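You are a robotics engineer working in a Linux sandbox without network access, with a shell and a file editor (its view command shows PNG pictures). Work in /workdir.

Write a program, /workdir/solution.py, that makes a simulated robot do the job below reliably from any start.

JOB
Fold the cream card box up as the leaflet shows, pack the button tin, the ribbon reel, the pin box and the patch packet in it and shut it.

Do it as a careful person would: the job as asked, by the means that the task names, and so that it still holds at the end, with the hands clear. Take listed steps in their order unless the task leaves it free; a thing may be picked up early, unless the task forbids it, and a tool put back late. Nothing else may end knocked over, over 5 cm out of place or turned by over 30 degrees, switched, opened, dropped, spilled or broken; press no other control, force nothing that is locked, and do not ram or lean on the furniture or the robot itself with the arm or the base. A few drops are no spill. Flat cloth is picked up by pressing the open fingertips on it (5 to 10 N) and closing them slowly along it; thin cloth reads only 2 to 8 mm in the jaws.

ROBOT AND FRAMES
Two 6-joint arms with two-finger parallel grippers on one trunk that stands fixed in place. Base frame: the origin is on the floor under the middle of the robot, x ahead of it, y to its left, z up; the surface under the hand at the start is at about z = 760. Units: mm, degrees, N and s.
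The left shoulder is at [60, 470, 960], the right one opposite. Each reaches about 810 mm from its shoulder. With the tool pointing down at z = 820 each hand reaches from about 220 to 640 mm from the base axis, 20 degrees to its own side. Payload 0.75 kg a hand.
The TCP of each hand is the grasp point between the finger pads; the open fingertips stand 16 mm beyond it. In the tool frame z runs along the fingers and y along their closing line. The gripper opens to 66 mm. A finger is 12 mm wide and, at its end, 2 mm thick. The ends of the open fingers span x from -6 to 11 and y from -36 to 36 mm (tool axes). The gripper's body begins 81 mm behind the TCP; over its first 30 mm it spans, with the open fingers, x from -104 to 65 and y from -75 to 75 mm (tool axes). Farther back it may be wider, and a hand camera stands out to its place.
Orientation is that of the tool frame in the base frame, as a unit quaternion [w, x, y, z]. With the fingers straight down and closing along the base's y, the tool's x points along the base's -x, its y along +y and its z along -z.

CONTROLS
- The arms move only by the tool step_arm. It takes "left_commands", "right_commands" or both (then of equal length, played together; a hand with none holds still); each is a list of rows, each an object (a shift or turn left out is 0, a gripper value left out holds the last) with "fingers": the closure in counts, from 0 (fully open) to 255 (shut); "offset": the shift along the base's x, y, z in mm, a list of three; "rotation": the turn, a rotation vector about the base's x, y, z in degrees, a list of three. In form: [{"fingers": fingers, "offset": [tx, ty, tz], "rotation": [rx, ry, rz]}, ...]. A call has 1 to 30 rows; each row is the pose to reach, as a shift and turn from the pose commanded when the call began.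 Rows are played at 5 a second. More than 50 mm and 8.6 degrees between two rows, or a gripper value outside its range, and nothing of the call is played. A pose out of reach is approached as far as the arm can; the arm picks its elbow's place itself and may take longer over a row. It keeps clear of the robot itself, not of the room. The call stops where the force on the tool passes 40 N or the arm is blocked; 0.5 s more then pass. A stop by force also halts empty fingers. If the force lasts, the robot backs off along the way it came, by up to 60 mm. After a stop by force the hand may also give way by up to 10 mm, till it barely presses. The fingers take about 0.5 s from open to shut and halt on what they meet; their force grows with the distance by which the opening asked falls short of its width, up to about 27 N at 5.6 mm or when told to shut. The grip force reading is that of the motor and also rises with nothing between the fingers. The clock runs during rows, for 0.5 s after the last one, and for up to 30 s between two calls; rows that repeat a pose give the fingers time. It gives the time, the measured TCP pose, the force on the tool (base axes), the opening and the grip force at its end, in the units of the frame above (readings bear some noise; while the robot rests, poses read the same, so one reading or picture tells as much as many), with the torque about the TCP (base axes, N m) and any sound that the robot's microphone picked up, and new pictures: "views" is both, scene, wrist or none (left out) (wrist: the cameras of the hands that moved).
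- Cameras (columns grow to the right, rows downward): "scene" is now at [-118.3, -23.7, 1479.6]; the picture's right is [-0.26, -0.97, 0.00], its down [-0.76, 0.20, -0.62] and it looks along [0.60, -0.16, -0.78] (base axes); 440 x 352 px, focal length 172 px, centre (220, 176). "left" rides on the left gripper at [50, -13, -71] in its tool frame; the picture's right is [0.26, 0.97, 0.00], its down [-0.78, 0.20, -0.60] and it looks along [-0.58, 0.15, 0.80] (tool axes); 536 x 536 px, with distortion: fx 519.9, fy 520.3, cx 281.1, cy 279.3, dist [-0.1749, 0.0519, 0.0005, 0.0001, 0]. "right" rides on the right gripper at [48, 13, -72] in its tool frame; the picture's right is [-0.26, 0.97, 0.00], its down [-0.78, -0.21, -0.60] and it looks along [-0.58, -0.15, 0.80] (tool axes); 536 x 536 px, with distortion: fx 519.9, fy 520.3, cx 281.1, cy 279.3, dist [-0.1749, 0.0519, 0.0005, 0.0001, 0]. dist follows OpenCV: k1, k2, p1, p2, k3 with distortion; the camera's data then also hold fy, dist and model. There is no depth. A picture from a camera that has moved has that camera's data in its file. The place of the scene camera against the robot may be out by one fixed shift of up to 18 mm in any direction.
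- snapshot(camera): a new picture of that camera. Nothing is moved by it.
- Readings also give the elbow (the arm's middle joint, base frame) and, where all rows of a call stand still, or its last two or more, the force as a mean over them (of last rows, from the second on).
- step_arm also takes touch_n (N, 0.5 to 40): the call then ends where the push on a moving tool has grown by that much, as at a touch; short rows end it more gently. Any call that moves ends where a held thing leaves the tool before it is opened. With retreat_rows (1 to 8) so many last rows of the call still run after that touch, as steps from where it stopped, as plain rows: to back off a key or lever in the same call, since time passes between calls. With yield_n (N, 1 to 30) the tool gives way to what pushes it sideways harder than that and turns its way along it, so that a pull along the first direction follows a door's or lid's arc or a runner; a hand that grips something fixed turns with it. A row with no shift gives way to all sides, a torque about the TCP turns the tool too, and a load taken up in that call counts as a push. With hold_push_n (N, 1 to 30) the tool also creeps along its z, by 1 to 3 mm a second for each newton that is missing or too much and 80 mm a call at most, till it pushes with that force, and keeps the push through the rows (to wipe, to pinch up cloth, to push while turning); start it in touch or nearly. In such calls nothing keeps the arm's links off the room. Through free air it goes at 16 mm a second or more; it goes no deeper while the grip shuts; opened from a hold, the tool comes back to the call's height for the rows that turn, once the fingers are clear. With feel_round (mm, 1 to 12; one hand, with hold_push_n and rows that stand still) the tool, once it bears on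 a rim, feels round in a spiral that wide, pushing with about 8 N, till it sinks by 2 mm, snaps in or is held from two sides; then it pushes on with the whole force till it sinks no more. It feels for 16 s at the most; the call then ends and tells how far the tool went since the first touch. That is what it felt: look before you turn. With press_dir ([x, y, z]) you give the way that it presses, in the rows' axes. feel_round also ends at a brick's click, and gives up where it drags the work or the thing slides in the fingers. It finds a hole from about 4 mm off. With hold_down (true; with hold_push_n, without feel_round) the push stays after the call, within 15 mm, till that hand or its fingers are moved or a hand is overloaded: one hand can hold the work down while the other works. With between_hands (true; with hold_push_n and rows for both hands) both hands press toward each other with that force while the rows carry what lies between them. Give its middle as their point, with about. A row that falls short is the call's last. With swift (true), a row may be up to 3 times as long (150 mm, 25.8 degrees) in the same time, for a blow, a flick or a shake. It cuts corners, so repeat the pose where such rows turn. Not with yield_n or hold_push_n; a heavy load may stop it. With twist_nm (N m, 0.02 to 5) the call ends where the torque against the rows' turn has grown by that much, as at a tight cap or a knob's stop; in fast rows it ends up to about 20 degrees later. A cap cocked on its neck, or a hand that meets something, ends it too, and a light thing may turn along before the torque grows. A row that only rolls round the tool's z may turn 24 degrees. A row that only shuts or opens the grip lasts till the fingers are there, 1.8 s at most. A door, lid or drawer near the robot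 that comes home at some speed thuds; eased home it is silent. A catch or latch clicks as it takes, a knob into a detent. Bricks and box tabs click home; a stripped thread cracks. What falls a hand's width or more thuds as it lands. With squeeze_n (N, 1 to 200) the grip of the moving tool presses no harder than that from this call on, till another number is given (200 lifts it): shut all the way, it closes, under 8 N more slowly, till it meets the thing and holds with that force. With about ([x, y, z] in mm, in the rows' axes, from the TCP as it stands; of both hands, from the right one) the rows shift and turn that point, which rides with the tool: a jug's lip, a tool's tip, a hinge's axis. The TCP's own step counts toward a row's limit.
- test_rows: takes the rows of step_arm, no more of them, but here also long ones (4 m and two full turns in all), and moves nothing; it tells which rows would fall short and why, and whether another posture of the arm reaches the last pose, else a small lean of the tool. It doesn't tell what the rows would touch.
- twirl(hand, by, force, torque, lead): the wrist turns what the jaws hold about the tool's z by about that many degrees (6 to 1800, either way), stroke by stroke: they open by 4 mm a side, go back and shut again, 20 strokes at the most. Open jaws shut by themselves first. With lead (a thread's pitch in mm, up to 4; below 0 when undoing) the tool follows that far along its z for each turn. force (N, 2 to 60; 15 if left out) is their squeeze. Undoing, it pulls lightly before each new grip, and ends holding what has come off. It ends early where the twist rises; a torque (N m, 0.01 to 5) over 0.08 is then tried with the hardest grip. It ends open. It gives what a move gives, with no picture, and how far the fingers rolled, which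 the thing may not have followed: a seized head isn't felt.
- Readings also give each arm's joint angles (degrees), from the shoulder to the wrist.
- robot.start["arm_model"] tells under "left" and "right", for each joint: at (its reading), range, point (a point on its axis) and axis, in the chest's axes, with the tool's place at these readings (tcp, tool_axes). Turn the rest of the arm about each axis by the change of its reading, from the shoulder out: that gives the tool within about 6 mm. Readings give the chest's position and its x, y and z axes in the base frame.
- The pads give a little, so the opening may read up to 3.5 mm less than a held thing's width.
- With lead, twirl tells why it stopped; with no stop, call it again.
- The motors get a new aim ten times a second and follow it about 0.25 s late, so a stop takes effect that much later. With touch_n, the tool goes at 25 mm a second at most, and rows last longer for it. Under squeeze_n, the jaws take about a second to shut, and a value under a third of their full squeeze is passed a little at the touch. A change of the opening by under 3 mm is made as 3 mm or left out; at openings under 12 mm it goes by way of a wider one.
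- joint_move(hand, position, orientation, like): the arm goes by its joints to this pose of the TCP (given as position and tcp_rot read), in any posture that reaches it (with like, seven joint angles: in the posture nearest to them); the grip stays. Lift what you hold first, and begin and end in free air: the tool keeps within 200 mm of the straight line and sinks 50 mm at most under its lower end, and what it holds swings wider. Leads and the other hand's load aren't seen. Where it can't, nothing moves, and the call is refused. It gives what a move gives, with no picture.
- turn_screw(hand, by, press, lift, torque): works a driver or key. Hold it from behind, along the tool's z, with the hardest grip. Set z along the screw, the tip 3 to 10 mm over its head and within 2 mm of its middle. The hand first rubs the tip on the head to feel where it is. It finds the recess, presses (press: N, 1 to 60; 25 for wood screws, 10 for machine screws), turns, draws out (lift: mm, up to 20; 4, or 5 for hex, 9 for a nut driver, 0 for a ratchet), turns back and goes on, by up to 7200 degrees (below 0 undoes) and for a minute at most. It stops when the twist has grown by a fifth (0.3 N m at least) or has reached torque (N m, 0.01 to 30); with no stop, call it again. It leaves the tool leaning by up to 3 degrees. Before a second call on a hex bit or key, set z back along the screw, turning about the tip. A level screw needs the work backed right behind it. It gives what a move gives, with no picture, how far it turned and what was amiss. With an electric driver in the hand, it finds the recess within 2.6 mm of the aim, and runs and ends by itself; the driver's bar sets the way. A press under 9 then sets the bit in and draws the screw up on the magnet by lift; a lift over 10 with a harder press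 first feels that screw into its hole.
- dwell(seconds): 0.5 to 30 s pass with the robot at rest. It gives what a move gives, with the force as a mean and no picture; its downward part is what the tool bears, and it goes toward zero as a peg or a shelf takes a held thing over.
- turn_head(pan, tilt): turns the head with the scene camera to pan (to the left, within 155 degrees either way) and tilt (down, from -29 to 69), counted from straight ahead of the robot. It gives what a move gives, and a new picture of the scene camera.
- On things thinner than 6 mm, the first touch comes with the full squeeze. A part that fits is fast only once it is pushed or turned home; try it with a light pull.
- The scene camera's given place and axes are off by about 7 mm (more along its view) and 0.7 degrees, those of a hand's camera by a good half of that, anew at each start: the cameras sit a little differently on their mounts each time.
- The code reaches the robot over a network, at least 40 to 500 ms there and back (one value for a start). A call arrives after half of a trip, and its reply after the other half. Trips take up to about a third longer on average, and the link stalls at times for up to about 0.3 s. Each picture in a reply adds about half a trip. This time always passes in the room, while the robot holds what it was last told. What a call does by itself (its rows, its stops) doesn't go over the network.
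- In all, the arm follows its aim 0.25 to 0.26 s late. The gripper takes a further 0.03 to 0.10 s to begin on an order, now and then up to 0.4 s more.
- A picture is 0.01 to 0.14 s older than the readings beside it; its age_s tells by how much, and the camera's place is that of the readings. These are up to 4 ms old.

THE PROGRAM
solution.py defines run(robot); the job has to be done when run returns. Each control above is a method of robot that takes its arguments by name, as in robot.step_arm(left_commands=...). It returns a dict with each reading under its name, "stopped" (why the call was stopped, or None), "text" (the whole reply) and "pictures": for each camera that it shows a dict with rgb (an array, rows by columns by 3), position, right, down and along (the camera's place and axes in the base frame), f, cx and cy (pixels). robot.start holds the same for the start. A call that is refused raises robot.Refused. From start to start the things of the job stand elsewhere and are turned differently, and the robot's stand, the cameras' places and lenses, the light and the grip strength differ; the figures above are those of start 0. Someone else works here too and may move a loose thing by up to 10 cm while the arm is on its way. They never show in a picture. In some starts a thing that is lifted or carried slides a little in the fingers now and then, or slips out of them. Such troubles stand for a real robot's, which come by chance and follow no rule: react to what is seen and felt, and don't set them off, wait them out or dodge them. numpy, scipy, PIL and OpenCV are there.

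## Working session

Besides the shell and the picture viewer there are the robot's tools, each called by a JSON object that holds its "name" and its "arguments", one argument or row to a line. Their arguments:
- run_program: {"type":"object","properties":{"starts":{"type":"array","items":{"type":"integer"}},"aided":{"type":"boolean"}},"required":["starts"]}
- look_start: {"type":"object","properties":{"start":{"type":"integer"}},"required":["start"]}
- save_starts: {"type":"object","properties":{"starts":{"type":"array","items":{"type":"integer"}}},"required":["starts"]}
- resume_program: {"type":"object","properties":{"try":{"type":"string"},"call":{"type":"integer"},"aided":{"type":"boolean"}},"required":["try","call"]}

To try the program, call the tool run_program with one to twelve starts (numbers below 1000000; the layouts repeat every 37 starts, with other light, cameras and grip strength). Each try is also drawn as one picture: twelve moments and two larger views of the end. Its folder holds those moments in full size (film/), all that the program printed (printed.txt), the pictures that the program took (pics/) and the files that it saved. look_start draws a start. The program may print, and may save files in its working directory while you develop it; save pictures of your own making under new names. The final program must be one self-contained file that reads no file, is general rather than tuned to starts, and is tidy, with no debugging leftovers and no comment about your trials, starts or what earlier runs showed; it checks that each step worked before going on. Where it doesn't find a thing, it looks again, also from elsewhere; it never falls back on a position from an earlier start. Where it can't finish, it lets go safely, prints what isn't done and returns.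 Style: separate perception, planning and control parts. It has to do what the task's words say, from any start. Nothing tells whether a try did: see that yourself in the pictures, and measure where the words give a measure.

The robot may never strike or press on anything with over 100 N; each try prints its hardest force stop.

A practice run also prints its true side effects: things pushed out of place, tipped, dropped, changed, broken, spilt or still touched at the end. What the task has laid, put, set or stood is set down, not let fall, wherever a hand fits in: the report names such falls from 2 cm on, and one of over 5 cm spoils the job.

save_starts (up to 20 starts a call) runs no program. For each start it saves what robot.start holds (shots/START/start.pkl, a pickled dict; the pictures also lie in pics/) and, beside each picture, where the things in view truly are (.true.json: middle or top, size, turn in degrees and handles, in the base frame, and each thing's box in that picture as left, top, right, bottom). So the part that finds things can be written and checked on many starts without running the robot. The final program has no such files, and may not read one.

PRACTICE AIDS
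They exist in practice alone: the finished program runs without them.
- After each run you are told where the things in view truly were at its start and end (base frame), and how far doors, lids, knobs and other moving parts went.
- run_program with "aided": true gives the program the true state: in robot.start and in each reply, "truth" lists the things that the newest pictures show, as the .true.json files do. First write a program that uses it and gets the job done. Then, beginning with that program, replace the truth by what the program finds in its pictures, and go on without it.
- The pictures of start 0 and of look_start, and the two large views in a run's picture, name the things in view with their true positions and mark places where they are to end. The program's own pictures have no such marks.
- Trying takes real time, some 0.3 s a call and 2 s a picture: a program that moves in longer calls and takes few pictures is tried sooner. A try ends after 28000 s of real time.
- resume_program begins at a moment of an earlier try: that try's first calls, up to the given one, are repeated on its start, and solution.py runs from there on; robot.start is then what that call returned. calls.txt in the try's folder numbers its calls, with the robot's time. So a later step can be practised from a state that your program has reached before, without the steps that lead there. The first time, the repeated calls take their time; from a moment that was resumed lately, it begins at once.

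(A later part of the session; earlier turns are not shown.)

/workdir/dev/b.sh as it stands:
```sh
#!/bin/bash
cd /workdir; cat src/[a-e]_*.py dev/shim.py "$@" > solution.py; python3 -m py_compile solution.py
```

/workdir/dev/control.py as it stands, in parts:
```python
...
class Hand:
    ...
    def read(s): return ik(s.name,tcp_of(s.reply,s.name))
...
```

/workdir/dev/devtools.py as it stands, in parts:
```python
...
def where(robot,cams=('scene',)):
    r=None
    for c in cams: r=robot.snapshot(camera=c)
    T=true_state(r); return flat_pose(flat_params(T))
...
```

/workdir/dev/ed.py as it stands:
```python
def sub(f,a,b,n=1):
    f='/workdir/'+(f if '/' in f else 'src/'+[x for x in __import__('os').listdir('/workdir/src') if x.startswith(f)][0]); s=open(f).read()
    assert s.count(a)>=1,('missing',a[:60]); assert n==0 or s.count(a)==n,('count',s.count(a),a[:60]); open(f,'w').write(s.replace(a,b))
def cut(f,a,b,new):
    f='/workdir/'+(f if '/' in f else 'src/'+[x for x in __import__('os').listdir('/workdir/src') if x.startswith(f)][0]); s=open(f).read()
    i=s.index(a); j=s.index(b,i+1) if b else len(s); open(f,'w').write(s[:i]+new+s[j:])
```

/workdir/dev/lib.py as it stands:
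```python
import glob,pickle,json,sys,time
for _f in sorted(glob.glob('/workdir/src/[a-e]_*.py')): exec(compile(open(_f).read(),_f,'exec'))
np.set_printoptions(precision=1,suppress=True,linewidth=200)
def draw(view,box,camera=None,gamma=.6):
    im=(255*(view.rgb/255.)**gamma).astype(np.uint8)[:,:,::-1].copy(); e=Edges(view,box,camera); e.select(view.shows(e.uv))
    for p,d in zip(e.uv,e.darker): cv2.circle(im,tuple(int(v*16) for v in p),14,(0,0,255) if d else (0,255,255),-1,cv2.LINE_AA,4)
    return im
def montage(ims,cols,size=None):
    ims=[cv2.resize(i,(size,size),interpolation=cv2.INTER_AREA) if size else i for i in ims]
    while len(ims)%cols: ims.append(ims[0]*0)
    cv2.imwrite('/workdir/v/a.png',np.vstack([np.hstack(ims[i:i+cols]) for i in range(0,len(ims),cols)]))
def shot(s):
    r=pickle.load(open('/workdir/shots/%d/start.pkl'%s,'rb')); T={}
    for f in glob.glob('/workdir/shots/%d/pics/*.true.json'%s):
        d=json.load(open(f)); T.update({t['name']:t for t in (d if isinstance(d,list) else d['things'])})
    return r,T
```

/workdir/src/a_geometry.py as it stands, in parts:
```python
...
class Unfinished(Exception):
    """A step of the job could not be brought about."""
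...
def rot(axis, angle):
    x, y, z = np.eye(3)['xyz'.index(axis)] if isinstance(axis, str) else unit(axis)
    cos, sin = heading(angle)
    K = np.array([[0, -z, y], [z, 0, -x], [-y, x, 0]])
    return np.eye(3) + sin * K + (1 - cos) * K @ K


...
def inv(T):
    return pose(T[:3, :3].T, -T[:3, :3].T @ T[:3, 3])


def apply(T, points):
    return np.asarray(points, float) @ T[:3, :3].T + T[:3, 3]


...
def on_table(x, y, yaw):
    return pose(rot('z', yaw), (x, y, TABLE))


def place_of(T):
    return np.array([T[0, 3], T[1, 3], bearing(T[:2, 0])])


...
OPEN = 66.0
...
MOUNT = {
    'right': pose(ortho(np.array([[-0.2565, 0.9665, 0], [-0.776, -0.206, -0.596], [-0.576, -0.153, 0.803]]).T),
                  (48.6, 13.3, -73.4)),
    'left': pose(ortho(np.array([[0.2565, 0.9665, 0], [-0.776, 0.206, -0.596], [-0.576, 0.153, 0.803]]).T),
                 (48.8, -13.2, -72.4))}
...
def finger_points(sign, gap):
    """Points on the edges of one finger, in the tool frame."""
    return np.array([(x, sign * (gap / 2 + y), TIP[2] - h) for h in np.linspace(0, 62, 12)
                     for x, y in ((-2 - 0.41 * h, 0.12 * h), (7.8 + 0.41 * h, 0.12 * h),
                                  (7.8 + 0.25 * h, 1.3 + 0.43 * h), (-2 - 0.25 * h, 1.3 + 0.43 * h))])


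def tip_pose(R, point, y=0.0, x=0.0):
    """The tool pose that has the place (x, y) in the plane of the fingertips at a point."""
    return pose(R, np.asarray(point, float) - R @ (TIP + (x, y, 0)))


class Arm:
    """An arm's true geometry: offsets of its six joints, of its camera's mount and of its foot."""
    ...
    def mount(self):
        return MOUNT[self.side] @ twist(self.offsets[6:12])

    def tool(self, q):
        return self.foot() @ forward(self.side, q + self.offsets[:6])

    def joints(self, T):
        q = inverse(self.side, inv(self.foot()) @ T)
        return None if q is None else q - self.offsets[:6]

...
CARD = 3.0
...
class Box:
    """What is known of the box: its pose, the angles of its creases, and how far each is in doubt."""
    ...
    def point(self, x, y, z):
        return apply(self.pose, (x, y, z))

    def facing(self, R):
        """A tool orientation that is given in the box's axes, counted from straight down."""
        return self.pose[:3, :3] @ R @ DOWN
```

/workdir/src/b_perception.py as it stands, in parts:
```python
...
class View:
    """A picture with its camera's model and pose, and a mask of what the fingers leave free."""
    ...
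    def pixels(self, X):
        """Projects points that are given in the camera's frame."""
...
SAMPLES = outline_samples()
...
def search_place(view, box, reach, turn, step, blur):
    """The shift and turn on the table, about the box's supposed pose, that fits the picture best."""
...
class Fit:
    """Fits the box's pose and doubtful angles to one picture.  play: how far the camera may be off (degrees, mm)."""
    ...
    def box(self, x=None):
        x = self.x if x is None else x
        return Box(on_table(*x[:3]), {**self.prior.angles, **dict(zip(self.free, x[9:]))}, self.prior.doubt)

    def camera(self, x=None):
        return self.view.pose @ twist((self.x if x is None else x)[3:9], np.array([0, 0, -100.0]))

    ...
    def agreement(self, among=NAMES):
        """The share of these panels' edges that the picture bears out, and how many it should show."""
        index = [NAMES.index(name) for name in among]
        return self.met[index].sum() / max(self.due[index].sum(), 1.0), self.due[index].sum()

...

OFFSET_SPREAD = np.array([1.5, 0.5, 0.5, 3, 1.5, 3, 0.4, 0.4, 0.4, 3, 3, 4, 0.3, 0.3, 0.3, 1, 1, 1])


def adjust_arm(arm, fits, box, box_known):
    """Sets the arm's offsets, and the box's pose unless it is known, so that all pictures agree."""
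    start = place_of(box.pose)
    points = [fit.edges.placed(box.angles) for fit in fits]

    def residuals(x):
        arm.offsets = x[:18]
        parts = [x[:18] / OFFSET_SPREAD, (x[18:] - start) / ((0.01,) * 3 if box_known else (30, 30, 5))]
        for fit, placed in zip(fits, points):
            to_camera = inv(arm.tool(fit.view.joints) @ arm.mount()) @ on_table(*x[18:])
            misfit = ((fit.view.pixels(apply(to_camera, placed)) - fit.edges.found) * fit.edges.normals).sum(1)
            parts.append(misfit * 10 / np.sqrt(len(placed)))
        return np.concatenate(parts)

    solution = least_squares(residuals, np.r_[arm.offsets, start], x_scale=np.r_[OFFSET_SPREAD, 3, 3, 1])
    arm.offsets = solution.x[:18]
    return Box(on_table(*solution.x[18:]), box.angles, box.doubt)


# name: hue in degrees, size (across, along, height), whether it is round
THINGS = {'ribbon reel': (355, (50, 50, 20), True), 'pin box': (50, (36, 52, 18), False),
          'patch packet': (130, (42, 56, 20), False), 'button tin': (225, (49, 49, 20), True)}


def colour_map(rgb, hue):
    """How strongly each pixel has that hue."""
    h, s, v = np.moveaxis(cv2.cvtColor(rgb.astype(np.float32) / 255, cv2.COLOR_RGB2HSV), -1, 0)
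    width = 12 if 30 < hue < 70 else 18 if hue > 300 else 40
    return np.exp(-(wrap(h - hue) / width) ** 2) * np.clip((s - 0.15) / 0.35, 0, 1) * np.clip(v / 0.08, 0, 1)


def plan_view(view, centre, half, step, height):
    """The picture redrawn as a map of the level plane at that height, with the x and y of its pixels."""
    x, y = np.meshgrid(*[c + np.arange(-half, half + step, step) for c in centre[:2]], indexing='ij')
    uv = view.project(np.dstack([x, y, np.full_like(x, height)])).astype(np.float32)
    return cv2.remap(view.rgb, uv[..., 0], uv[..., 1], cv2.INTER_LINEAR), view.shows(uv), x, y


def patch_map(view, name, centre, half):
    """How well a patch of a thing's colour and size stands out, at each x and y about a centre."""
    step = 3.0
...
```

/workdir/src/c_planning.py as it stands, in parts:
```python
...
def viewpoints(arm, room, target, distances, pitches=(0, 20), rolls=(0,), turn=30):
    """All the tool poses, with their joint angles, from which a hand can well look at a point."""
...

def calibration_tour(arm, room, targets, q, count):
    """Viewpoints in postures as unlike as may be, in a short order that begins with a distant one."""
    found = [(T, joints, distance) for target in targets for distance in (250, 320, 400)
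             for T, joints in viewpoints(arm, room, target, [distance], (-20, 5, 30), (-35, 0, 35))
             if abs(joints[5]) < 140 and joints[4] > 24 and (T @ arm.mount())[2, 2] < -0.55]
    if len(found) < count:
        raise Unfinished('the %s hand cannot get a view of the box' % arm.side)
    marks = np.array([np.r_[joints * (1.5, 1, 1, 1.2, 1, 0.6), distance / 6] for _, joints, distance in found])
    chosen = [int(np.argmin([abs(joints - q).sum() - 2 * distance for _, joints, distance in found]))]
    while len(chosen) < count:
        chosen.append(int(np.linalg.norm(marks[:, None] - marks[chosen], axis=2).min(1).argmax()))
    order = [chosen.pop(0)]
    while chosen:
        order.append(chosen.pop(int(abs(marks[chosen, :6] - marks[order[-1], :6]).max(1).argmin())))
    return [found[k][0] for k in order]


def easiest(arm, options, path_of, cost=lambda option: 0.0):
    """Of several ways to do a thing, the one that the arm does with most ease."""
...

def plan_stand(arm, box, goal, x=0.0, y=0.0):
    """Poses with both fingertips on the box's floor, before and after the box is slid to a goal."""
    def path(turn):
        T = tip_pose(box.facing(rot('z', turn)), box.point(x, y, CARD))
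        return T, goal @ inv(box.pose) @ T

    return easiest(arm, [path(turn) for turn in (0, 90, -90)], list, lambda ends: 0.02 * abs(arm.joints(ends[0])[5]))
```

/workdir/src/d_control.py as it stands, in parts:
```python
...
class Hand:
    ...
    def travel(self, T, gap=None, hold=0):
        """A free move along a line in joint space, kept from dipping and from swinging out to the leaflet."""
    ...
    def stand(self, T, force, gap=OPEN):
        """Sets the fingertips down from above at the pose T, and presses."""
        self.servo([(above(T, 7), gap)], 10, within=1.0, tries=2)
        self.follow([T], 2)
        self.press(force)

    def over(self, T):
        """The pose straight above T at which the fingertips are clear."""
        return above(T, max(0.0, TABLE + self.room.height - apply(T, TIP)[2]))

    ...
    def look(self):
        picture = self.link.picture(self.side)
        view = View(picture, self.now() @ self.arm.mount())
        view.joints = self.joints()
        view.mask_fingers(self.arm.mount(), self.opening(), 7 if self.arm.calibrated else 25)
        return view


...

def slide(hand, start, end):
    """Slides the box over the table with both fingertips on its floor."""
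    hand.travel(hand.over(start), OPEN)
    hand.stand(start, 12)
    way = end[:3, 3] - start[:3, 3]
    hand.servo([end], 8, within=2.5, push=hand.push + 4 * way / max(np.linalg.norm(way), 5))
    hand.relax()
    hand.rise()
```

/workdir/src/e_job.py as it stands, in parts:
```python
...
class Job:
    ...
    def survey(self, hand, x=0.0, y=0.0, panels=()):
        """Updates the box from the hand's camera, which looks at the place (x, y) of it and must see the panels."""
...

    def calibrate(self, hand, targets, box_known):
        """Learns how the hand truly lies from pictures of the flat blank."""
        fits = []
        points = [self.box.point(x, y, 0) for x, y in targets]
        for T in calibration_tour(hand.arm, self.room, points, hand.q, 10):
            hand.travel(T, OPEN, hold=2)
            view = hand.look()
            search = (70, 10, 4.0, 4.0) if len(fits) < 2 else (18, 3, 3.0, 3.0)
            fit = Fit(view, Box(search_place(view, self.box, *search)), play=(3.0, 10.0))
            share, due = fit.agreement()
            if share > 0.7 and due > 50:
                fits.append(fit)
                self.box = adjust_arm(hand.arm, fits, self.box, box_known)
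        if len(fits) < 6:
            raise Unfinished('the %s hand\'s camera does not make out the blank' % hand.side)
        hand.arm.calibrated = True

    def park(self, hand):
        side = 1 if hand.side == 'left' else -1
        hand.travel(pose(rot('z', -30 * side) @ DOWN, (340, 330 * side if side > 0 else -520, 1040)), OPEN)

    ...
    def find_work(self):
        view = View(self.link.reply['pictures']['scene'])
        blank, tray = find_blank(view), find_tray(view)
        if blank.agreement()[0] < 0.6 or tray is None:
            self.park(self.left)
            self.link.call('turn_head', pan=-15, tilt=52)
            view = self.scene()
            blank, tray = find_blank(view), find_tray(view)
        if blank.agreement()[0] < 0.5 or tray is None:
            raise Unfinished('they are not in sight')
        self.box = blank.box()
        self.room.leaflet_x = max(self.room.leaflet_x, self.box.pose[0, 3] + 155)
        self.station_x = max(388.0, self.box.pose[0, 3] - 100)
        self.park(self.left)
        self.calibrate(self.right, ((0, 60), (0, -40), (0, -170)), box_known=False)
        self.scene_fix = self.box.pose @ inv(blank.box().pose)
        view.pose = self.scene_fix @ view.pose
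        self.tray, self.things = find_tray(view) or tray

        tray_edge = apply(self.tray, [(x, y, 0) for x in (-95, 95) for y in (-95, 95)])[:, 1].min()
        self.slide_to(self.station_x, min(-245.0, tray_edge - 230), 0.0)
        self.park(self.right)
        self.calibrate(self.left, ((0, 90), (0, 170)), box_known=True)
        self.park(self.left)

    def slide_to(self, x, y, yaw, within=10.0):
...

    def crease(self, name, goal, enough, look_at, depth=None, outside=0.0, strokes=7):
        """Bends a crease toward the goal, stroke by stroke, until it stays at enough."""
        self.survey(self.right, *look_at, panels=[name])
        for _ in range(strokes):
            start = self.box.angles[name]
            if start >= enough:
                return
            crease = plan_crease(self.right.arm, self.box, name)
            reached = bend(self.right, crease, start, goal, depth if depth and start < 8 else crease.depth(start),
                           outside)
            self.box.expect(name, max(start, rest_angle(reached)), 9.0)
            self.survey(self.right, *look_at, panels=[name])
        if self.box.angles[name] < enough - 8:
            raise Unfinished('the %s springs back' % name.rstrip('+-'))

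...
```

{"name": "run_program", "arguments": {
  "starts": [12,16,26],
  "aided": true
}}

```text
start 12: the program ran to its end; ended at 154 s after 96 calls; force stops 0; side effects: none; picture: runs/059_start12/film.png
truly, at the start (base frame, mm): cream card box middle [510.0, -403.0, 761.0], turned -179.0 degrees; button tin middle [482.0, -32.0, 774.0], turned 145.0 degrees; cream card box inside top [510.0, -404.0, 763.0], turned -179.0 degrees; ribbon reel middle [461.0, 87.0, 774.0], turned 145.0 degrees; pin box middle [412.0, 17.0, 773.0], turned 145.0 degrees; patch packet middle [531.0, 38.0, 774.0], turned 145.0 degrees; cream card box right front ear middle [386.0, -286.0, 761.0], turned to -0.0 degrees (shut 90.0, open 0.0); cream card box right side middle [388.0, -404.0, 761.0], turned to 0.0 degrees (shut 90.0, open 0.0); wooden tray middle [472.0, 28.0, 766.0], turned 145.0 degrees; cream card box front wall middle [508.0, -285.0, 761.0], turned to -0.0 degrees (shut 90.0, open 0.0); cream card box wall top middle [508.0, -256.0, 761.0], turned to 0.0 degrees (shut 90.0, open 0.0); cream card box inner wall middle [508.0, -228.0, 761.0], turned to 0.0 degrees (shut 90.0, open 0.0); cream card box right back ear middle [389.0, -521.0, 761.0], turned to 0.0 degrees (shut 90.0, open 0.0); blue shorts middle [419.0, 291.0, 791.0], its own corners (two of the hem, then the upper outer ends) [[370.0, 307.0, 761.0], [412.0, 191.0, 761.0], [453.0, 240.0, 761.0], [450.0, 285.0, 761.0]], the middle of its top edge [512.0, 321.0, 765.0], 26% lying open; cream card box back wall middle [511.0, -520.0, 761.0], turned to -0.0 degrees (shut 90.0, open 0.0); cream card box left front ear middle [630.0, -284.0, 761.0], turned to -0.0 degrees (shut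 90.0, open 0.0)
truly, at the end (base frame, mm): cream card box middle [397.0, -340.0, 762.0], turned -173.0 degrees; button tin middle [482.0, -32.0, 774.0], turned 145.0 degrees; cream card box inside top [397.0, -342.0, 763.0], turned -173.0 degrees; ribbon reel middle [461.0, 87.0, 774.0], turned 145.0 degrees; pin box middle [412.0, 17.0, 773.0], turned 145.0 degrees; patch packet middle [531.0, 38.0, 774.0], turned 145.0 degrees; cream card box right side middle [276.0, -356.0, 762.0], turned to 0.0 degrees (shut 90.0, open 0.0); cream card box right front ear middle [261.0, -239.0, 762.0], turned to 0.0 degrees (shut 90.0, open 0.0); cream card box front wall middle [382.0, -224.0, 762.0], turned to 0.0 degrees (shut 90.0, open 0.0); cream card box wall top middle [379.0, -195.0, 762.0], turned to -0.0 degrees (shut 90.0, open 0.0); cream card box right back ear middle [291.0, -472.0, 762.0], turned to 0.0 degrees (shut 90.0, open 0.0); cream card box inner wall middle [375.0, -167.0, 762.0], turned to -0.0 degrees (shut 90.0, open 0.0); blue shorts middle [419.0, 291.0, 791.0], its own corners (two of the hem, then the upper outer ends) [[370.0, 307.0, 761.0], [412.0, 191.0, 761.0], [453.0, 240.0, 761.0], [450.0, 285.0, 761.0]], the middle of its top edge [512.0, 321.0, 765.0], 26% lying open; cream card box back wall middle [412.0, -457.0, 761.0], turned to -0.0 degrees (shut 90.0, open 0.0); cream card box left side middle [518.0, -325.0, 762.0], turned to 0.0 degrees (shut 90.0, open 0.0); cream card box left front ear middle [503.0, -209.0, 762.0], turned to 0.0 degrees (shut 90.0, open 0.0)
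truly, parts that move: cream card box right front ear turns from 90 (shut) to 0 (open) degrees: -0 at the start, -0 to -0 on the way, 0 at the end; cream card box right side turns from 90 (shut) to 0 (open) degrees: 0 at the start, 0 to 0 on the way, 0 at the end; cream card box front wall turns from 90 (shut) to 0 (open) degrees: -0 at the start, -0 to -0 on the way, 0 at the end; cream card box wall top turns from 90 (shut) to 0 (open) degrees: 0 at the start, 0 to 0 on the way, -0 at the end; cream card box inner wall turns from 90 (shut) to 0 (open) degrees: 0 at the start, 0 to 0 on the way, -0 at the end; cream card box right back ear turns from 90 (shut) to 0 (open) degrees: 0 at the start, 0 to 0 on the way, 0 at the end; cream card box back wall turns from 90 (shut) to 0 (open) degrees: -0 at the start, -0 to -0 on the way, -0 at the end; cream card box left front ear turns from 90 (shut) to 0 (open) degrees: -0 at the start, -0 to -0 on the way, 0 at the end
FAIL the box does not go where it is slid

start 16: the program ran to its end; ended at 60 s after 25 calls; force stops 0; side effects: none; picture: runs/059_start16/film.png
truly, at the start (base frame, mm): cream card box middle [377.0, -151.0, 761.0], turned -179.0 degrees; button tin middle [409.0, 155.0, 774.0], turned 165.0 degrees; cream card box inside top [377.0, -153.0, 763.0], turned -179.0 degrees; ribbon reel middle [348.0, 260.0, 774.0], turned 165.0 degrees; pin box middle [326.0, 177.0, 773.0], turned 165.0 degrees; patch packet middle [431.0, 238.0, 774.0], turned 165.0 degrees; wooden tray middle [379.0, 208.0, 766.0], turned 165.0 degrees; cream card box right front ear middle [252.0, -37.0, 761.0], turned to 0.0 degrees (shut 90.0, open 0.0); cream card box front wall middle [374.0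, -34.0, 761.0], turned to -0.0 degrees (shut 90.0, open 0.0); cream card box wall top middle [373.0, -5.0, 761.0], turned to -0.0 degrees (shut 90.0, open 0.0); cream card box right side middle [254.0, -154.0, 761.0], turned to 0.0 degrees (shut 90.0, open 0.0); cream card box inner wall middle [372.0, 23.0, 761.0], turned to -0.0 degrees (shut 90.0, open 0.0); cream card box left front ear middle [496.0, -31.0, 761.0], turned to -0.0 degrees (shut 90.0, open 0.0); cream card box right back ear middle [257.0, -271.0, 761.0], turned to 0.0 degrees (shut 90.0, open 0.0); cream card box back wall middle [379.0, -269.0, 761.0], turned to -0.0 degrees (shut 90.0, open 0.0); cream card box left side middle [499.0, -148.0, 761.0], turned to -0.0 degrees (shut 90.0, open 0.0)
truly, at the end (base frame, mm): cream card box middle [377.0, -151.0, 761.0], turned -179.0 degrees; button tin middle [409.0, 155.0, 774.0], turned 165.0 degrees; cream card box inside top [377.0, -153.0, 763.0], turned -179.0 degrees; ribbon reel middle [348.0, 260.0, 774.0], turned 165.0 degrees; pin box middle [326.0, 177.0, 773.0], turned 165.0 degrees; patch packet middle [431.0, 238.0, 774.0], turned 165.0 degrees; cream card box right back ear middle [257.0, -271.0, 761.0], turned to 0.0 degrees (shut 90.0, open 0.0); cream card box right side middle [254.0, -154.0, 761.0], turned to 0.0 degrees (shut 90.0, open 0.0); cream card box right lid wing middle [270.0, -387.0, 761.0], turned to 0.0 degrees (shut 90.0, open 0.0); cream card box back wall middle [379.0, -269.0, 761.0], turned to -0.0 degrees (shut 90.0, open 0.0); cream card box lid middle [382.0, -380.0, 761.0], turned to 0.0 degrees (shut 90.0, open 0.0); cream card box right front ear middle [252.0, -37.0, 761.0], turned to 0.0 degrees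 (shut 90.0, open 0.0); wooden tray middle [379.0, 208.0, 766.0], turned 165.0 degrees; cream card box left back ear middle [501.0, -265.0, 761.0], turned to 0.0 degrees (shut 90.0, open 0.0); cream card box lid flap middle [385.0, -488.0, 761.0], turned to 0.0 degrees (shut 90.0, open 0.0); blue shorts middle [319.0, 541.0, 791.0], its own corners (two of the hem, then the upper outer ends) [[270.0, 557.0, 761.0], [312.0, 441.0, 761.0], [353.0, 490.0, 761.0], [350.0, 535.0, 761.0]], the middle of its top edge [412.0, 571.0, 765.0], 26% lying open
truly, parts that move: cream card box right front ear turns from 90 (shut) to 0 (open) degrees: 0 at the start, 0 to 0 on the way, 0 at the end; cream card box front wall turns from 90 (shut) to 0 (open) degrees: -0 at the start, -0 to -0 on the way, -0 at the end; cream card box wall top turns from 90 (shut) to 0 (open) degrees: -0 at the start, -0 to -0 on the way, -0 at the end; cream card box right side turns from 90 (shut) to 0 (open) degrees: 0 at the start, 0 to 0 on the way, 0 at the end; cream card box inner wall turns from 90 (shut) to 0 (open) degrees: -0 at the start, -0 to -0 on the way, -0 at the end; cream card box left front ear turns from 90 (shut) to 0 (open) degrees: -0 at the start, -0 to -0 on the way, -0 at the end; cream card box right back ear turns from 90 (shut) to 0 (open) degrees: 0 at the start, 0 to 0 on the way, 0 at the end; cream card box back wall turns from 90 (shut) to 0 (open) degrees: -0 at the start, -0 to -0 on the way, -0 at the end
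FAIL the right hand's camera does not make out the blank

start 26: the program ran to its end; ended at 165 s after 94 calls; force stops 0; side effects: none; picture: runs/059_start26/film.png
truly, at the start (base frame, mm): cream card box middle [434.0, -355.0, 761.0], turned -173.0 degrees; button tin middle [349.0, 14.0, 774.0], turned 27.0 degrees; cream card box inside top [435.0, -356.0, 763.0], turned -173.0 degrees; ribbon reel middle [465.0, -23.0, 774.0], turned 27.0 degrees; pin box middle [426.0, 53.0, 773.0], turned 27.0 degrees; patch packet middle [389.0, -62.0, 774.0], turned 27.0 degrees; wooden tray middle [407.0, -4.0, 766.0], turned 27.0 degrees; cream card box back wall middle [449.0, -471.0, 761.0], turned to -0.0 degrees (shut 90.0, open 0.0); cream card box right back ear middle [328.0, -486.0, 761.0], turned to 0.0 degrees (shut 90.0, open 0.0); cream card box right side middle [313.0, -370.0, 761.0], turned to 0.0 degrees (shut 90.0, open 0.0); cream card box lid middle [463.0, -582.0, 761.0], turned to 0.0 degrees (shut 90.0, open 0.0); cream card box right lid wing middle [353.0, -599.0, 761.0], turned to 0.0 degrees (shut 90.0, open 0.0); cream card box left back ear middle [570.0, -455.0, 761.0], turned to 0.0 degrees (shut 90.0, open 0.0); cream card box left side middle [556.0, -339.0, 761.0], turned to -0.0 degrees (shut 90.0, open 0.0); cream card box front wall middle [420.0, -238.0, 761.0], turned to -0.0 degrees (shut 90.0, open 0.0); cream card box right front ear middle [299.0, -253.0, 761.0], turned to -0.0 degrees (shut 90.0, open 0.0)
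truly, at the end (base frame, mm): cream card box middle [401.0, -355.0, 762.0], turned -172.0 degrees; button tin middle [349.0, 14.0, 774.0], turned 27.0 degrees; cream card box inside top [402.0, -357.0, 763.0], turned -172.0 degrees; ribbon reel middle [465.0, -23.0, 774.0], turned 27.0 degrees; pin box middle [426.0, 53.0, 773.0], turned 27.0 degrees; patch packet middle [389.0, -62.0, 774.0], turned 27.0 degrees; cream card box right side middle [280.0, -371.0, 762.0], turned to 0.0 degrees (shut 90.0, open 0.0); cream card box right front ear middle [264.0, -255.0, 762.0], turned to 0.0 degrees (shut 90.0, open 0.0); blue shorts middle [369.0, 341.0, 791.0], its own corners (two of the hem, then the upper outer ends) [[320.0, 357.0, 761.0], [362.0, 241.0, 761.0], [403.0, 290.0, 761.0], [400.0, 335.0, 761.0]], the middle of its top edge [462.0, 371.0, 765.0], 26% lying open; cream card box front wall middle [385.0, -239.0, 762.0], turned to 0.0 degrees (shut 90.0, open 0.0); cream card box wall top middle [381.0, -210.0, 762.0], turned to -0.0 degrees (shut 90.0, open 0.0); cream card box inner wall middle [378.0, -182.0, 762.0], turned to -0.0 degrees (shut 90.0, open 0.0); cream card box right back ear middle [296.0, -487.0, 762.0], turned to 0.0 degrees (shut 90.0, open 0.0); cream card box back wall middle [417.0, -471.0, 762.0], turned to 0.0 degrees (shut 90.0, open 0.0); cream card box left side middle [522.0, -338.0, 762.0], turned to 0.0 degrees (shut 90.0, open 0.0); cream card box left front ear middle [506.0, -222.0, 762.0], turned to 0.0 degrees (shut 90.0, open 0.0)
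truly, parts that move: cream card box back wall turns from 90 (shut) to 0 (open) degrees: -0 at the start, -0 to -0 on the way, 0 at the end; cream card box right back ear turns from 90 (shut) to 0 (open) degrees: 0 at the start, 0 to 0 on the way, 0 at the end; cream card box right side turns from 90 (shut) to 0 (open) degrees: 0 at the start, 0 to 0 on the way, 0 at the end; cream card box lid turns from 90 (shut) to 0 (open) degrees: 0 at the start, 0 to 0 on the way, 0 at the end; cream card box right lid wing turns from 90 (shut) to 0 (open) degrees: 0 at the start, 0 to 0 on the way, 0 at the end; cream card box left back ear turns from 90 (shut) to 0 (open) degrees: 0 at the start, 0 to 0 on the way, 0 at the end; cream card box left side turns from 90 (shut) to 0 (open) degrees: -0 at the start, -0 to -0 on the way, 0 at the end; cream card box front wall turns from 90 (shut) to 0 (open) degrees: -0 at the start, -0 to -0 on the way, 0 at the end
FAIL the box does not go where it is slid
```

```bash
cd /workdir; tail -n 30 runs/059*/log.txt; cat >> dev/lib.py <<'E'
def load(run,n):
    d=pickle.load(open(glob.glob('/workdir/runs/%s*/v%03d.pkl'%(run,n))[0],'rb')); v=object.__new__(View); vars(v).update(d['view'])
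    v.rgb=np.ascontiguousarray(cv2.imread(glob.glob('/workdir/runs/%s*/v%03d.png'%(run,n))[0])[:,:,::-1]); v.free=np.unpackbits(v.free)[:v.height*v.width].reshape(v.height,v.width); v.gradients={}
    v.shade=View(dict(rgb=v.rgb,f=1,cx=0,cy=0,right=[1,0,0],down=[0,1,0],along=[0,0,1],position=[0,0,0])).shade
    return v,Box(*d['prior']),d
E
python3 - <<'E'
exec(open('/workdir/dev/lib.py').read())
ims=[]
for n in range(1,9):
    v,b,d=load('059_start16',n); f=Fit(v,Box(search_place(v,b,70,10,4.,4.)),play=(3.,10.)); print(n,f.agreement(),f.x[:9]); ims.append(draw(v,f.box(),f.camera()))
montage(ims,4,330)
E
```

```text
==> runs/059_start12/log.txt <==
 t54 cal right [0.0 0.2 -0.1 -1.5 -1.2 0.9 0.2 -0.2 -0.1 -0.6 -0.9 -4.6] [4.6 -4.8 -0.8]
 t87 r v11 [5.6 -4.1 -0.5] 1.00/156 
 t109 r v12 [6.6 -3.3 -0.4] 0.98/146 
 t133 r v14(x2) [5.4 -3.7 -0.3] 0.75/175 
 t154 r v15 [6.1 -4.1 -0.4] 0.94/133 
FAIL Unfinished('the box does not go where it is slid') [('find_work', 1218), ('slide_to', 1232)]
END 154.3 

==> runs/059_start16/log.txt <==
FAIL Unfinished("the right hand's camera does not make out the blank") [('find_work', 1212), ('calibrate', 1334), ('calibrate', 1189)]
END 59.8 

==> runs/059_start26/log.txt <==
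 t67 cal right [-0.0 -0.2 -0.1 -0.8 1.1 2.8 0.0 0.2 0.3 -0.4 2.7 11.8] [-2.4 -2.1 -0.1]
 t93 r v11 [-4.5 -3.0 -0.6] 1.00/111 
 t120 r v12 [-4.4 -3.3 -0.8] 0.91/119 
 t142 r v13 [-3.9 -3.2 -0.5] 0.92/118 
 t164 r v14 [-3.9 -2.7 -0.5] 0.91/124 
FAIL Unfinished('the box does not go where it is slid') [('find_work', 1218), ('slide_to', 1232)]
END 164.1 
1 (np.float64(0.9782608695652174), np.float64(138.0)) [ 377.6 -145.7    3.4    2.3   -0.4   -0.2   -1.     4.4   -0.6]
2 (np.float64(0.8531785257478749), np.float64(89.0)) [ 372.5 -134.    -0.1   -0.3    0.4    1.3   -0.8   -1.3    0.9]
3 (np.float64(0.9935064935064936), np.float64(154.0)) [ 397.8 -175.3   -2.6    1.4    4.1   -0.3   -6.5    1.9   -3.3]
4 (np.float64(0.2987698236899524), np.float64(246.0)) [373.2 -80.2  -7.8  -0.4   1.7   3.8  -2.8 -12.7   9.7]
5 (np.float64(0.3926291189964701), np.float64(148.0)) [ 435.2 -202.1   -7.1   -2.1   -3.1   -3.5    2.4   -2.3    0.5]
6 (np.float64(1.0), np.float64(51.0)) [ 377.8 -134.6   -1.    -4.9    3.4   -2.    -6.2   -5.6   -0.8]
7 (np.float64(1.0), np.float64(59.0)) [ 379.1 -152.4    0.8   -1.2    7.1   -0.2   -7.2   -3.     6.7]
8 (np.float64(0.9896907216494846), np.float64(194.0)) [ 434.1 -146.8   -3.2    3.9    4.1   -5.   -22.7    7.9  -22.7]
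```

View /workdir/v/a.png

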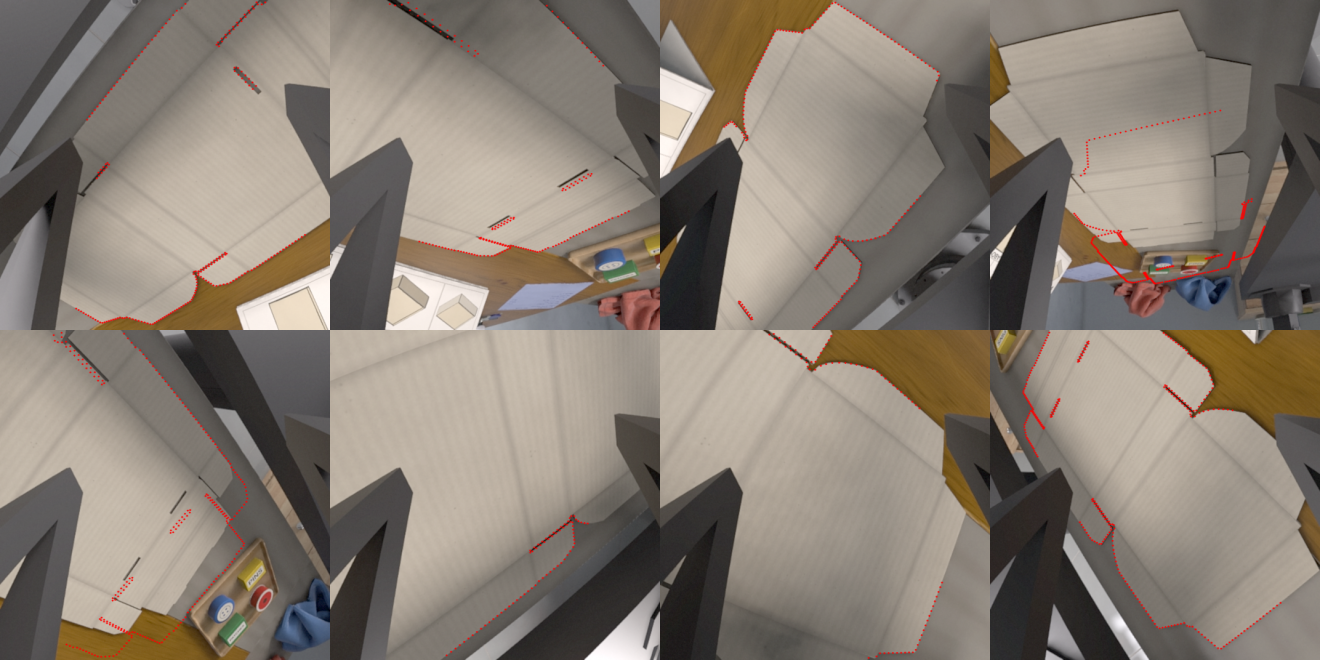

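```bash
cd /workdir; python3 - <<'E'
exec(open('/workdir/dev/ed.py').read())
cut('b','def adjust_arm','\n\n# name: hue','''def adjust_arm(arm, fits, box, box_known):
    """Sets the arm's offsets, and the box's pose unless it is known, so that the fitted pictures agree."""
    start = place_of(box.pose)
    points = [fit.edges.placed(box.angles) for fit in fits]

    def misfits(x):
        arm.offsets = x[:18]
        for fit, placed in zip(fits, points):
            to_camera = inv(arm.camera(fit.view.joints)) @ on_table(*x[18:])
            yield ((fit.view.pixels(apply(to_camera, placed)) - fit.edges.found) * fit.edges.normals).sum(1)

    def residuals(x):
        priors = [x[:18] / OFFSET_SPREAD, (x[18:] - start) / ((0.01,) * 3 if box_known else (30, 30, 5))]
        return np.concatenate(priors + [misfit * 10 / np.sqrt(len(misfit)) for misfit in misfits(x)])

    x = least_squares(residuals, np.r_[arm.offsets, start], x_scale=np.r_[OFFSET_SPREAD, 3, 3, 1]).x
    return Box(on_table(*x[18:])), [np.sqrt(np.mean(misfit ** 2)) for misfit in misfits(x)]


def fit_blank(arm, view, box, rough):
    """The flat blank in a picture by a camera whose pose is roughly or fairly well known; None if unclear."""
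    view.pose = arm.camera(view.joints)
    search = (72, 10, 4.0, 4.0) if rough else (15, 3, 3.0, 3.0)
    fit = Fit(view, Box(search_place(view, box, *search)), play=(3.0, 10.0) if rough else (1.0, 4.0))
    share, due = fit.agreement()
    return fit if share > 0.85 and due > 70 else None


def calibrate_arm(arm, views, box, box_known):
    """Learns an arm's offsets from pictures of the flat blank.  Gives the box, and how many pictures agree."""
    fits = []
    for rough in (True, False, False):
        fits = [fit for fit in (fit_blank(arm, view, box, rough) for view in views) if fit]
        while fits:
            box, errors = adjust_arm(arm, fits, box, box_known)
            if max(errors) < 1.8:
                break
            fits.pop(int(np.argmax(errors)))
    return box, len(fits)
''')
sub('a','''    def joints(self, T):
        q = inverse''','''    def camera(self, q):
        return self.tool(q) @ self.mount()

    def joints(self, T):
        q = inverse''')
E
cat > dev/t7.py <<'E'
exec(open('/workdir/dev/lib.py').read())
_adj=adjust_arm
def adjust_arm(*a):
    b,e=_adj(*a); print('   ',np.round(e,1)); return b,e
for run in sys.argv[1].split(','):
    V=[load(run,n) for n in range(int(sys.argv[2]),int(sys.argv[3]))]; arm=Arm(V[0][2]['side']); t=time.time()
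    b,n=calibrate_arm(arm,[v[0] for v in V],V[0][1],False); print(run,n,arm.offsets,place_of(b.pose)-place_of(V[0][2]['true'][0]),'%.0fs'%(time.time()-t))
E
python3 dev/t7.py 059_start12,059_start16,059_start26 1 11; cat dev/fing.py
```

```text
    [0.4 0.4 0.4 0.3 0.5 0.3]
    [0.4 0.6 0.6 0.4 0.5 0.4 0.6 0.4]
    [0.4 0.6 0.6 0.4 0.5 0.4 0.6 0.4]
059_start12 8 [ 0.   0.2 -0.1 -1.5 -1.2  0.9  0.3 -0.2 -0.1 -0.6 -0.5 -4.7 -0.1 -0.2  0.  -0.   0.  -0.8] [ 4.7 -4.6 -0.8] 5s
    [0.5 0.4 0.4 0.5 0.4 0.5 0.5 0.4]
    [0.5 0.4 0.4 0.5 0.4 0.5 0.5 0.4]
    [0.5 0.4 0.4 0.5 0.4 0.5 0.5 0.4]
059_start16 8 [-0.   0.  -0.8  1.3  0.2  1.7  0.4 -0.   0.1 -2.1 -1.   4.3 -0.   0.3 -0.   0.  -0.  -1.3] [0.5 2.4 0.8] 5s
    [0.8 0.7 0.6 0.4 0.5 0.4 0.4 0.4]
    [0.8 0.7 0.6 0.4 0.5 0.4 0.4 0.4]
    [0.8 0.7 0.6 0.4 0.5 0.4 0.4 0.4]
059_start26 8 [ 0.  -0.2 -0.2 -0.7  1.2  2.9  0.   0.2  0.2  0.3  2.4 12.2 -0.1  0.2  0.   0.   0.  -1.2] [-2.3 -1.9 -0.1] 5s
import pickle
exec(open('dev/core.py').read()); exec(open('dev/vision.py').read())
np.set_printoptions(precision=2)
s=pickle.load(open('shots/19/start.pkl','rb')); v=View(s['pictures']['right'])
M19=CAMT['right']@twist(np.array([0.29,-0.03,-0.05,-2.13,2.71,5.51]),np.zeros(3)); M21=CAMT['right']@twist(np.array([-0.33,0.2,0.07,2.24,-0.13,4.77]),np.zeros(3))
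O=[(M19,66.1,(113,203),(133,244),(465,117),(469,166)),(M19,52.9,(144,194),(163,236),(428,125),(434,175)),(M19,40,(176,186),(194,229),(392,133),(399,183)),(M19,27,(209,177),(226,221),(356,141),(364,190)),(M21,66.1,(92,214),(113,254),(436,126),(440,175))]
def res(x):
    r=[]
    for M,g,*uv in O:
        P=[(x[0],-g/2-x[2]+x[4],x[3]),(x[1],-g/2-x[2]+x[4],x[3]),(x[0],g/2+x[2]+x[4],x[3]),(x[1],g/2+x[2]+x[4],x[3])]
        r+=list((v.pix(apply(inv(M),P))-uv).ravel())
    return np.array(r)
sol=least_squares(res,[9,-3,0,16,0]); print(sol.x); print(sol.fun.reshape(5,-1))
# edges of the finger: slopes per mm of height
L={'-x inner':[(66.1,-1,(83,536)),(66.1,1,(536,285)),(52.9,-1,(122,536)),(52.9,1,(536,387)),(40,-1,(161,536)),(40,1,(536,505)),(27,1,(500,536)),(27,-1,(200,536))],
   '+x outer':[(66.1,-1,(0,262)),(66.1,1,(536,119)),(52.9,1,(536,131)),(40,1,(536,148)),(27,1,(536,166)),(27,-1,(0,300)),(40,-1,(0,286)),(52.9,-1,(0,273))]}
for n,ob in L.items():
    p0=np.array([sol.x[1],sol.x[2],sol.x[3]]) if n[0]=='-' else np.array([sol.x[0],sol.x[2]+1.3,sol.x[3]])
    def r2(x):
        return np.concatenate([v.pix(apply(inv(M19),(p0+x[2+i]*np.array([x[0],x[1],-1])+[0,g/2,0])*[1,sg,1]))-uv for i,(g,sg,uv) in enumerate(ob)])
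    s2=least_squares(r2,np.r_[0,0,np.full(len(ob),20.)]); print(n,s2.x,np.abs(s2.fun).max())
```

```bash
cd /workdir; cat > dev/t8.py <<'E'
exec(open('/workdir/dev/lib.py').read())
ims=[]
for run in ('059_start12','059_start16','059_start26'):
    V=[load(run,n) for n in range(1,11)]; arm=Arm('right'); calibrate_arm(arm,[v[0] for v in V],V[0][1],False)
    med=np.percentile([v[0].rgb for v in V],70,axis=0); im=(255*(med/255.)**.5).astype(np.uint8)[:,:,::-1].copy(); v=V[0][0]
    for M,c in ((arm.mount(),(0,0,255)),(MOUNT['right'],(0,255,255))):
        for sg in (1,-1):
            P=apply(inv(M),finger_points(sg,V[0][2]['gap'])[:24])
            for p in v.pixels(P): cv2.circle(im,tuple(int(x*16) for x in p),20,c,-1,cv2.LINE_AA,4)
    ims.append(im[40:400])
montage(ims,2)
E
python3 dev/t8.py
```

```text
(no output)
```

View /workdir/v/a.png

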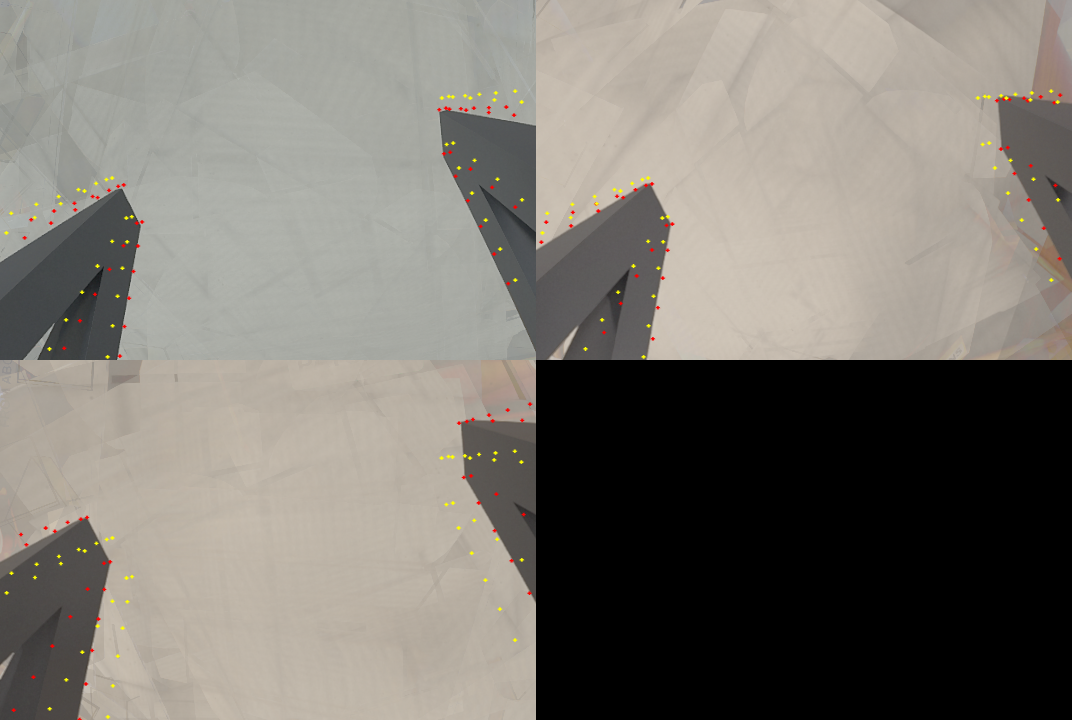

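```bash
cd /workdir; python3 - <<'E'
exec(open('/workdir/dev/ed.py').read())
sub('b','0.4, 0.4, 0.4, 3, 3, 4, 0.3','0.4, 0.4, 0.4, 3, 3, 6, 0.3')
sub('d','7 if self.arm.calibrated else 25','7 if self.arm.calibrated else 32')
cut('c','def calibration_tour','    if len(found) < count','''def calibration_tour(arm, room, box, targets, q, count):
    """Viewpoints in postures as unlike as may be, in a short order that begins with a distant one."""
    rim = SAMPLES[(SAMPLES[:, 5] < 0) & (SAMPLES[:, 6] < 0), 1:3]
    rim = apply(box.pose, np.c_[rim, np.zeros(len(rim))])

    def telling(T):
        camera = T @ arm.mount()
        x, y, z = apply(inv(camera), rim).T
        return camera[2, 2] < -0.62 and np.sum((abs(y) < 0.5 * z) & (abs(x) < np.where(y < -0.2 * z, 0.5, 0.3) * z)) > 85

    found = [(T, joints, distance) for target in targets for distance in (270, 330, 400)
             for T, joints in viewpoints(arm, room, box.point(*target, 0), [distance], (-20, 5, 30), (-35, 0, 35))
             if abs(joints[5]) < 150 and joints[4] > 24 and telling(T)]
''')
cut('c','def plan_stand',None,'''def plan_slide(arm, box, goal, x, y, turns):
    """Poses with both fingertips on the card at (x, y), before and after the box is slid to a goal."""
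    def path(turn):
        T = tip_pose(box.facing(rot('z', turn)), box.point(x, y, CARD))
        return T, goal @ inv(box.pose) @ T

    return easiest(arm, [path(turn) for turn in turns], list, lambda ends: 0.02 * abs(arm.joints(ends[0])[5]))
''')
cut('d','def slide(','    way = end','''def slide(hand, start, end, gap):
    """Slides the box over the table with both fingertips pressed on the card."""
    hand.travel(hand.over(start), gap)
    hand.stand(start, 12, gap)
''')
cut('e','    def calibrate(','    def park','''    def calibrate(self, hand, targets, box_known):
        """Learns how the hand truly lies from pictures of the flat blank."""
        views = []
        for count in (10, 7):
            for T in calibration_tour(hand.arm, self.room, self.box, targets, hand.q, count):
                hand.travel(T, OPEN, hold=2)
                views.append(hand.look())
            self.box, agreeing = calibrate_arm(hand.arm, views, self.box, box_known)
            if agreeing >= 7:
                hand.arm.calibrated = True
                return
        raise Unfinished('the %s hand\\'s camera does not make out the blank' % hand.side)

''')
cut('e','        self.slide_to(self.station_x','    def crease(','''        self.slide_blank(self.station_x, min(-245.0, tray_edge - 230))
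        self.park(self.right)
        self.calibrate(self.left, ((0, 90), (0, 170)), box_known=True)
        self.park(self.left)

    def slide_blank(self, x, y):
        """Brings the blank to (x, y), square to the robot.  Only a small panel lets the fingertips turn it."""
        for _ in range(5):
            here_x, here_y, yaw = place_of(self.box.pose)
            if abs(yaw) > 5:
                ear = (-122, 116)
                goal = on_table(max(x, self.box.point(*ear, 0)[0] + 112), min(y, here_y + 40), 0)
                slide(self.right, *plan_slide(self.right.arm, self.box, goal, *ear, (0, 180)), 44.0)
            elif np.hypot(here_x - x, here_y - y) > 12:
                goal = on_table(x, y, yaw)
                slide(self.right, *plan_slide(self.right.arm, self.box, goal, 0, -55, (0, 90, -90)), OPEN)
            else:
                return
            self.box.pose = goal
            self.survey(self.right)
        raise Unfinished('the blank does not go where it is slid')

''')
E
dev/b.sh
```

```text
(no output)
```

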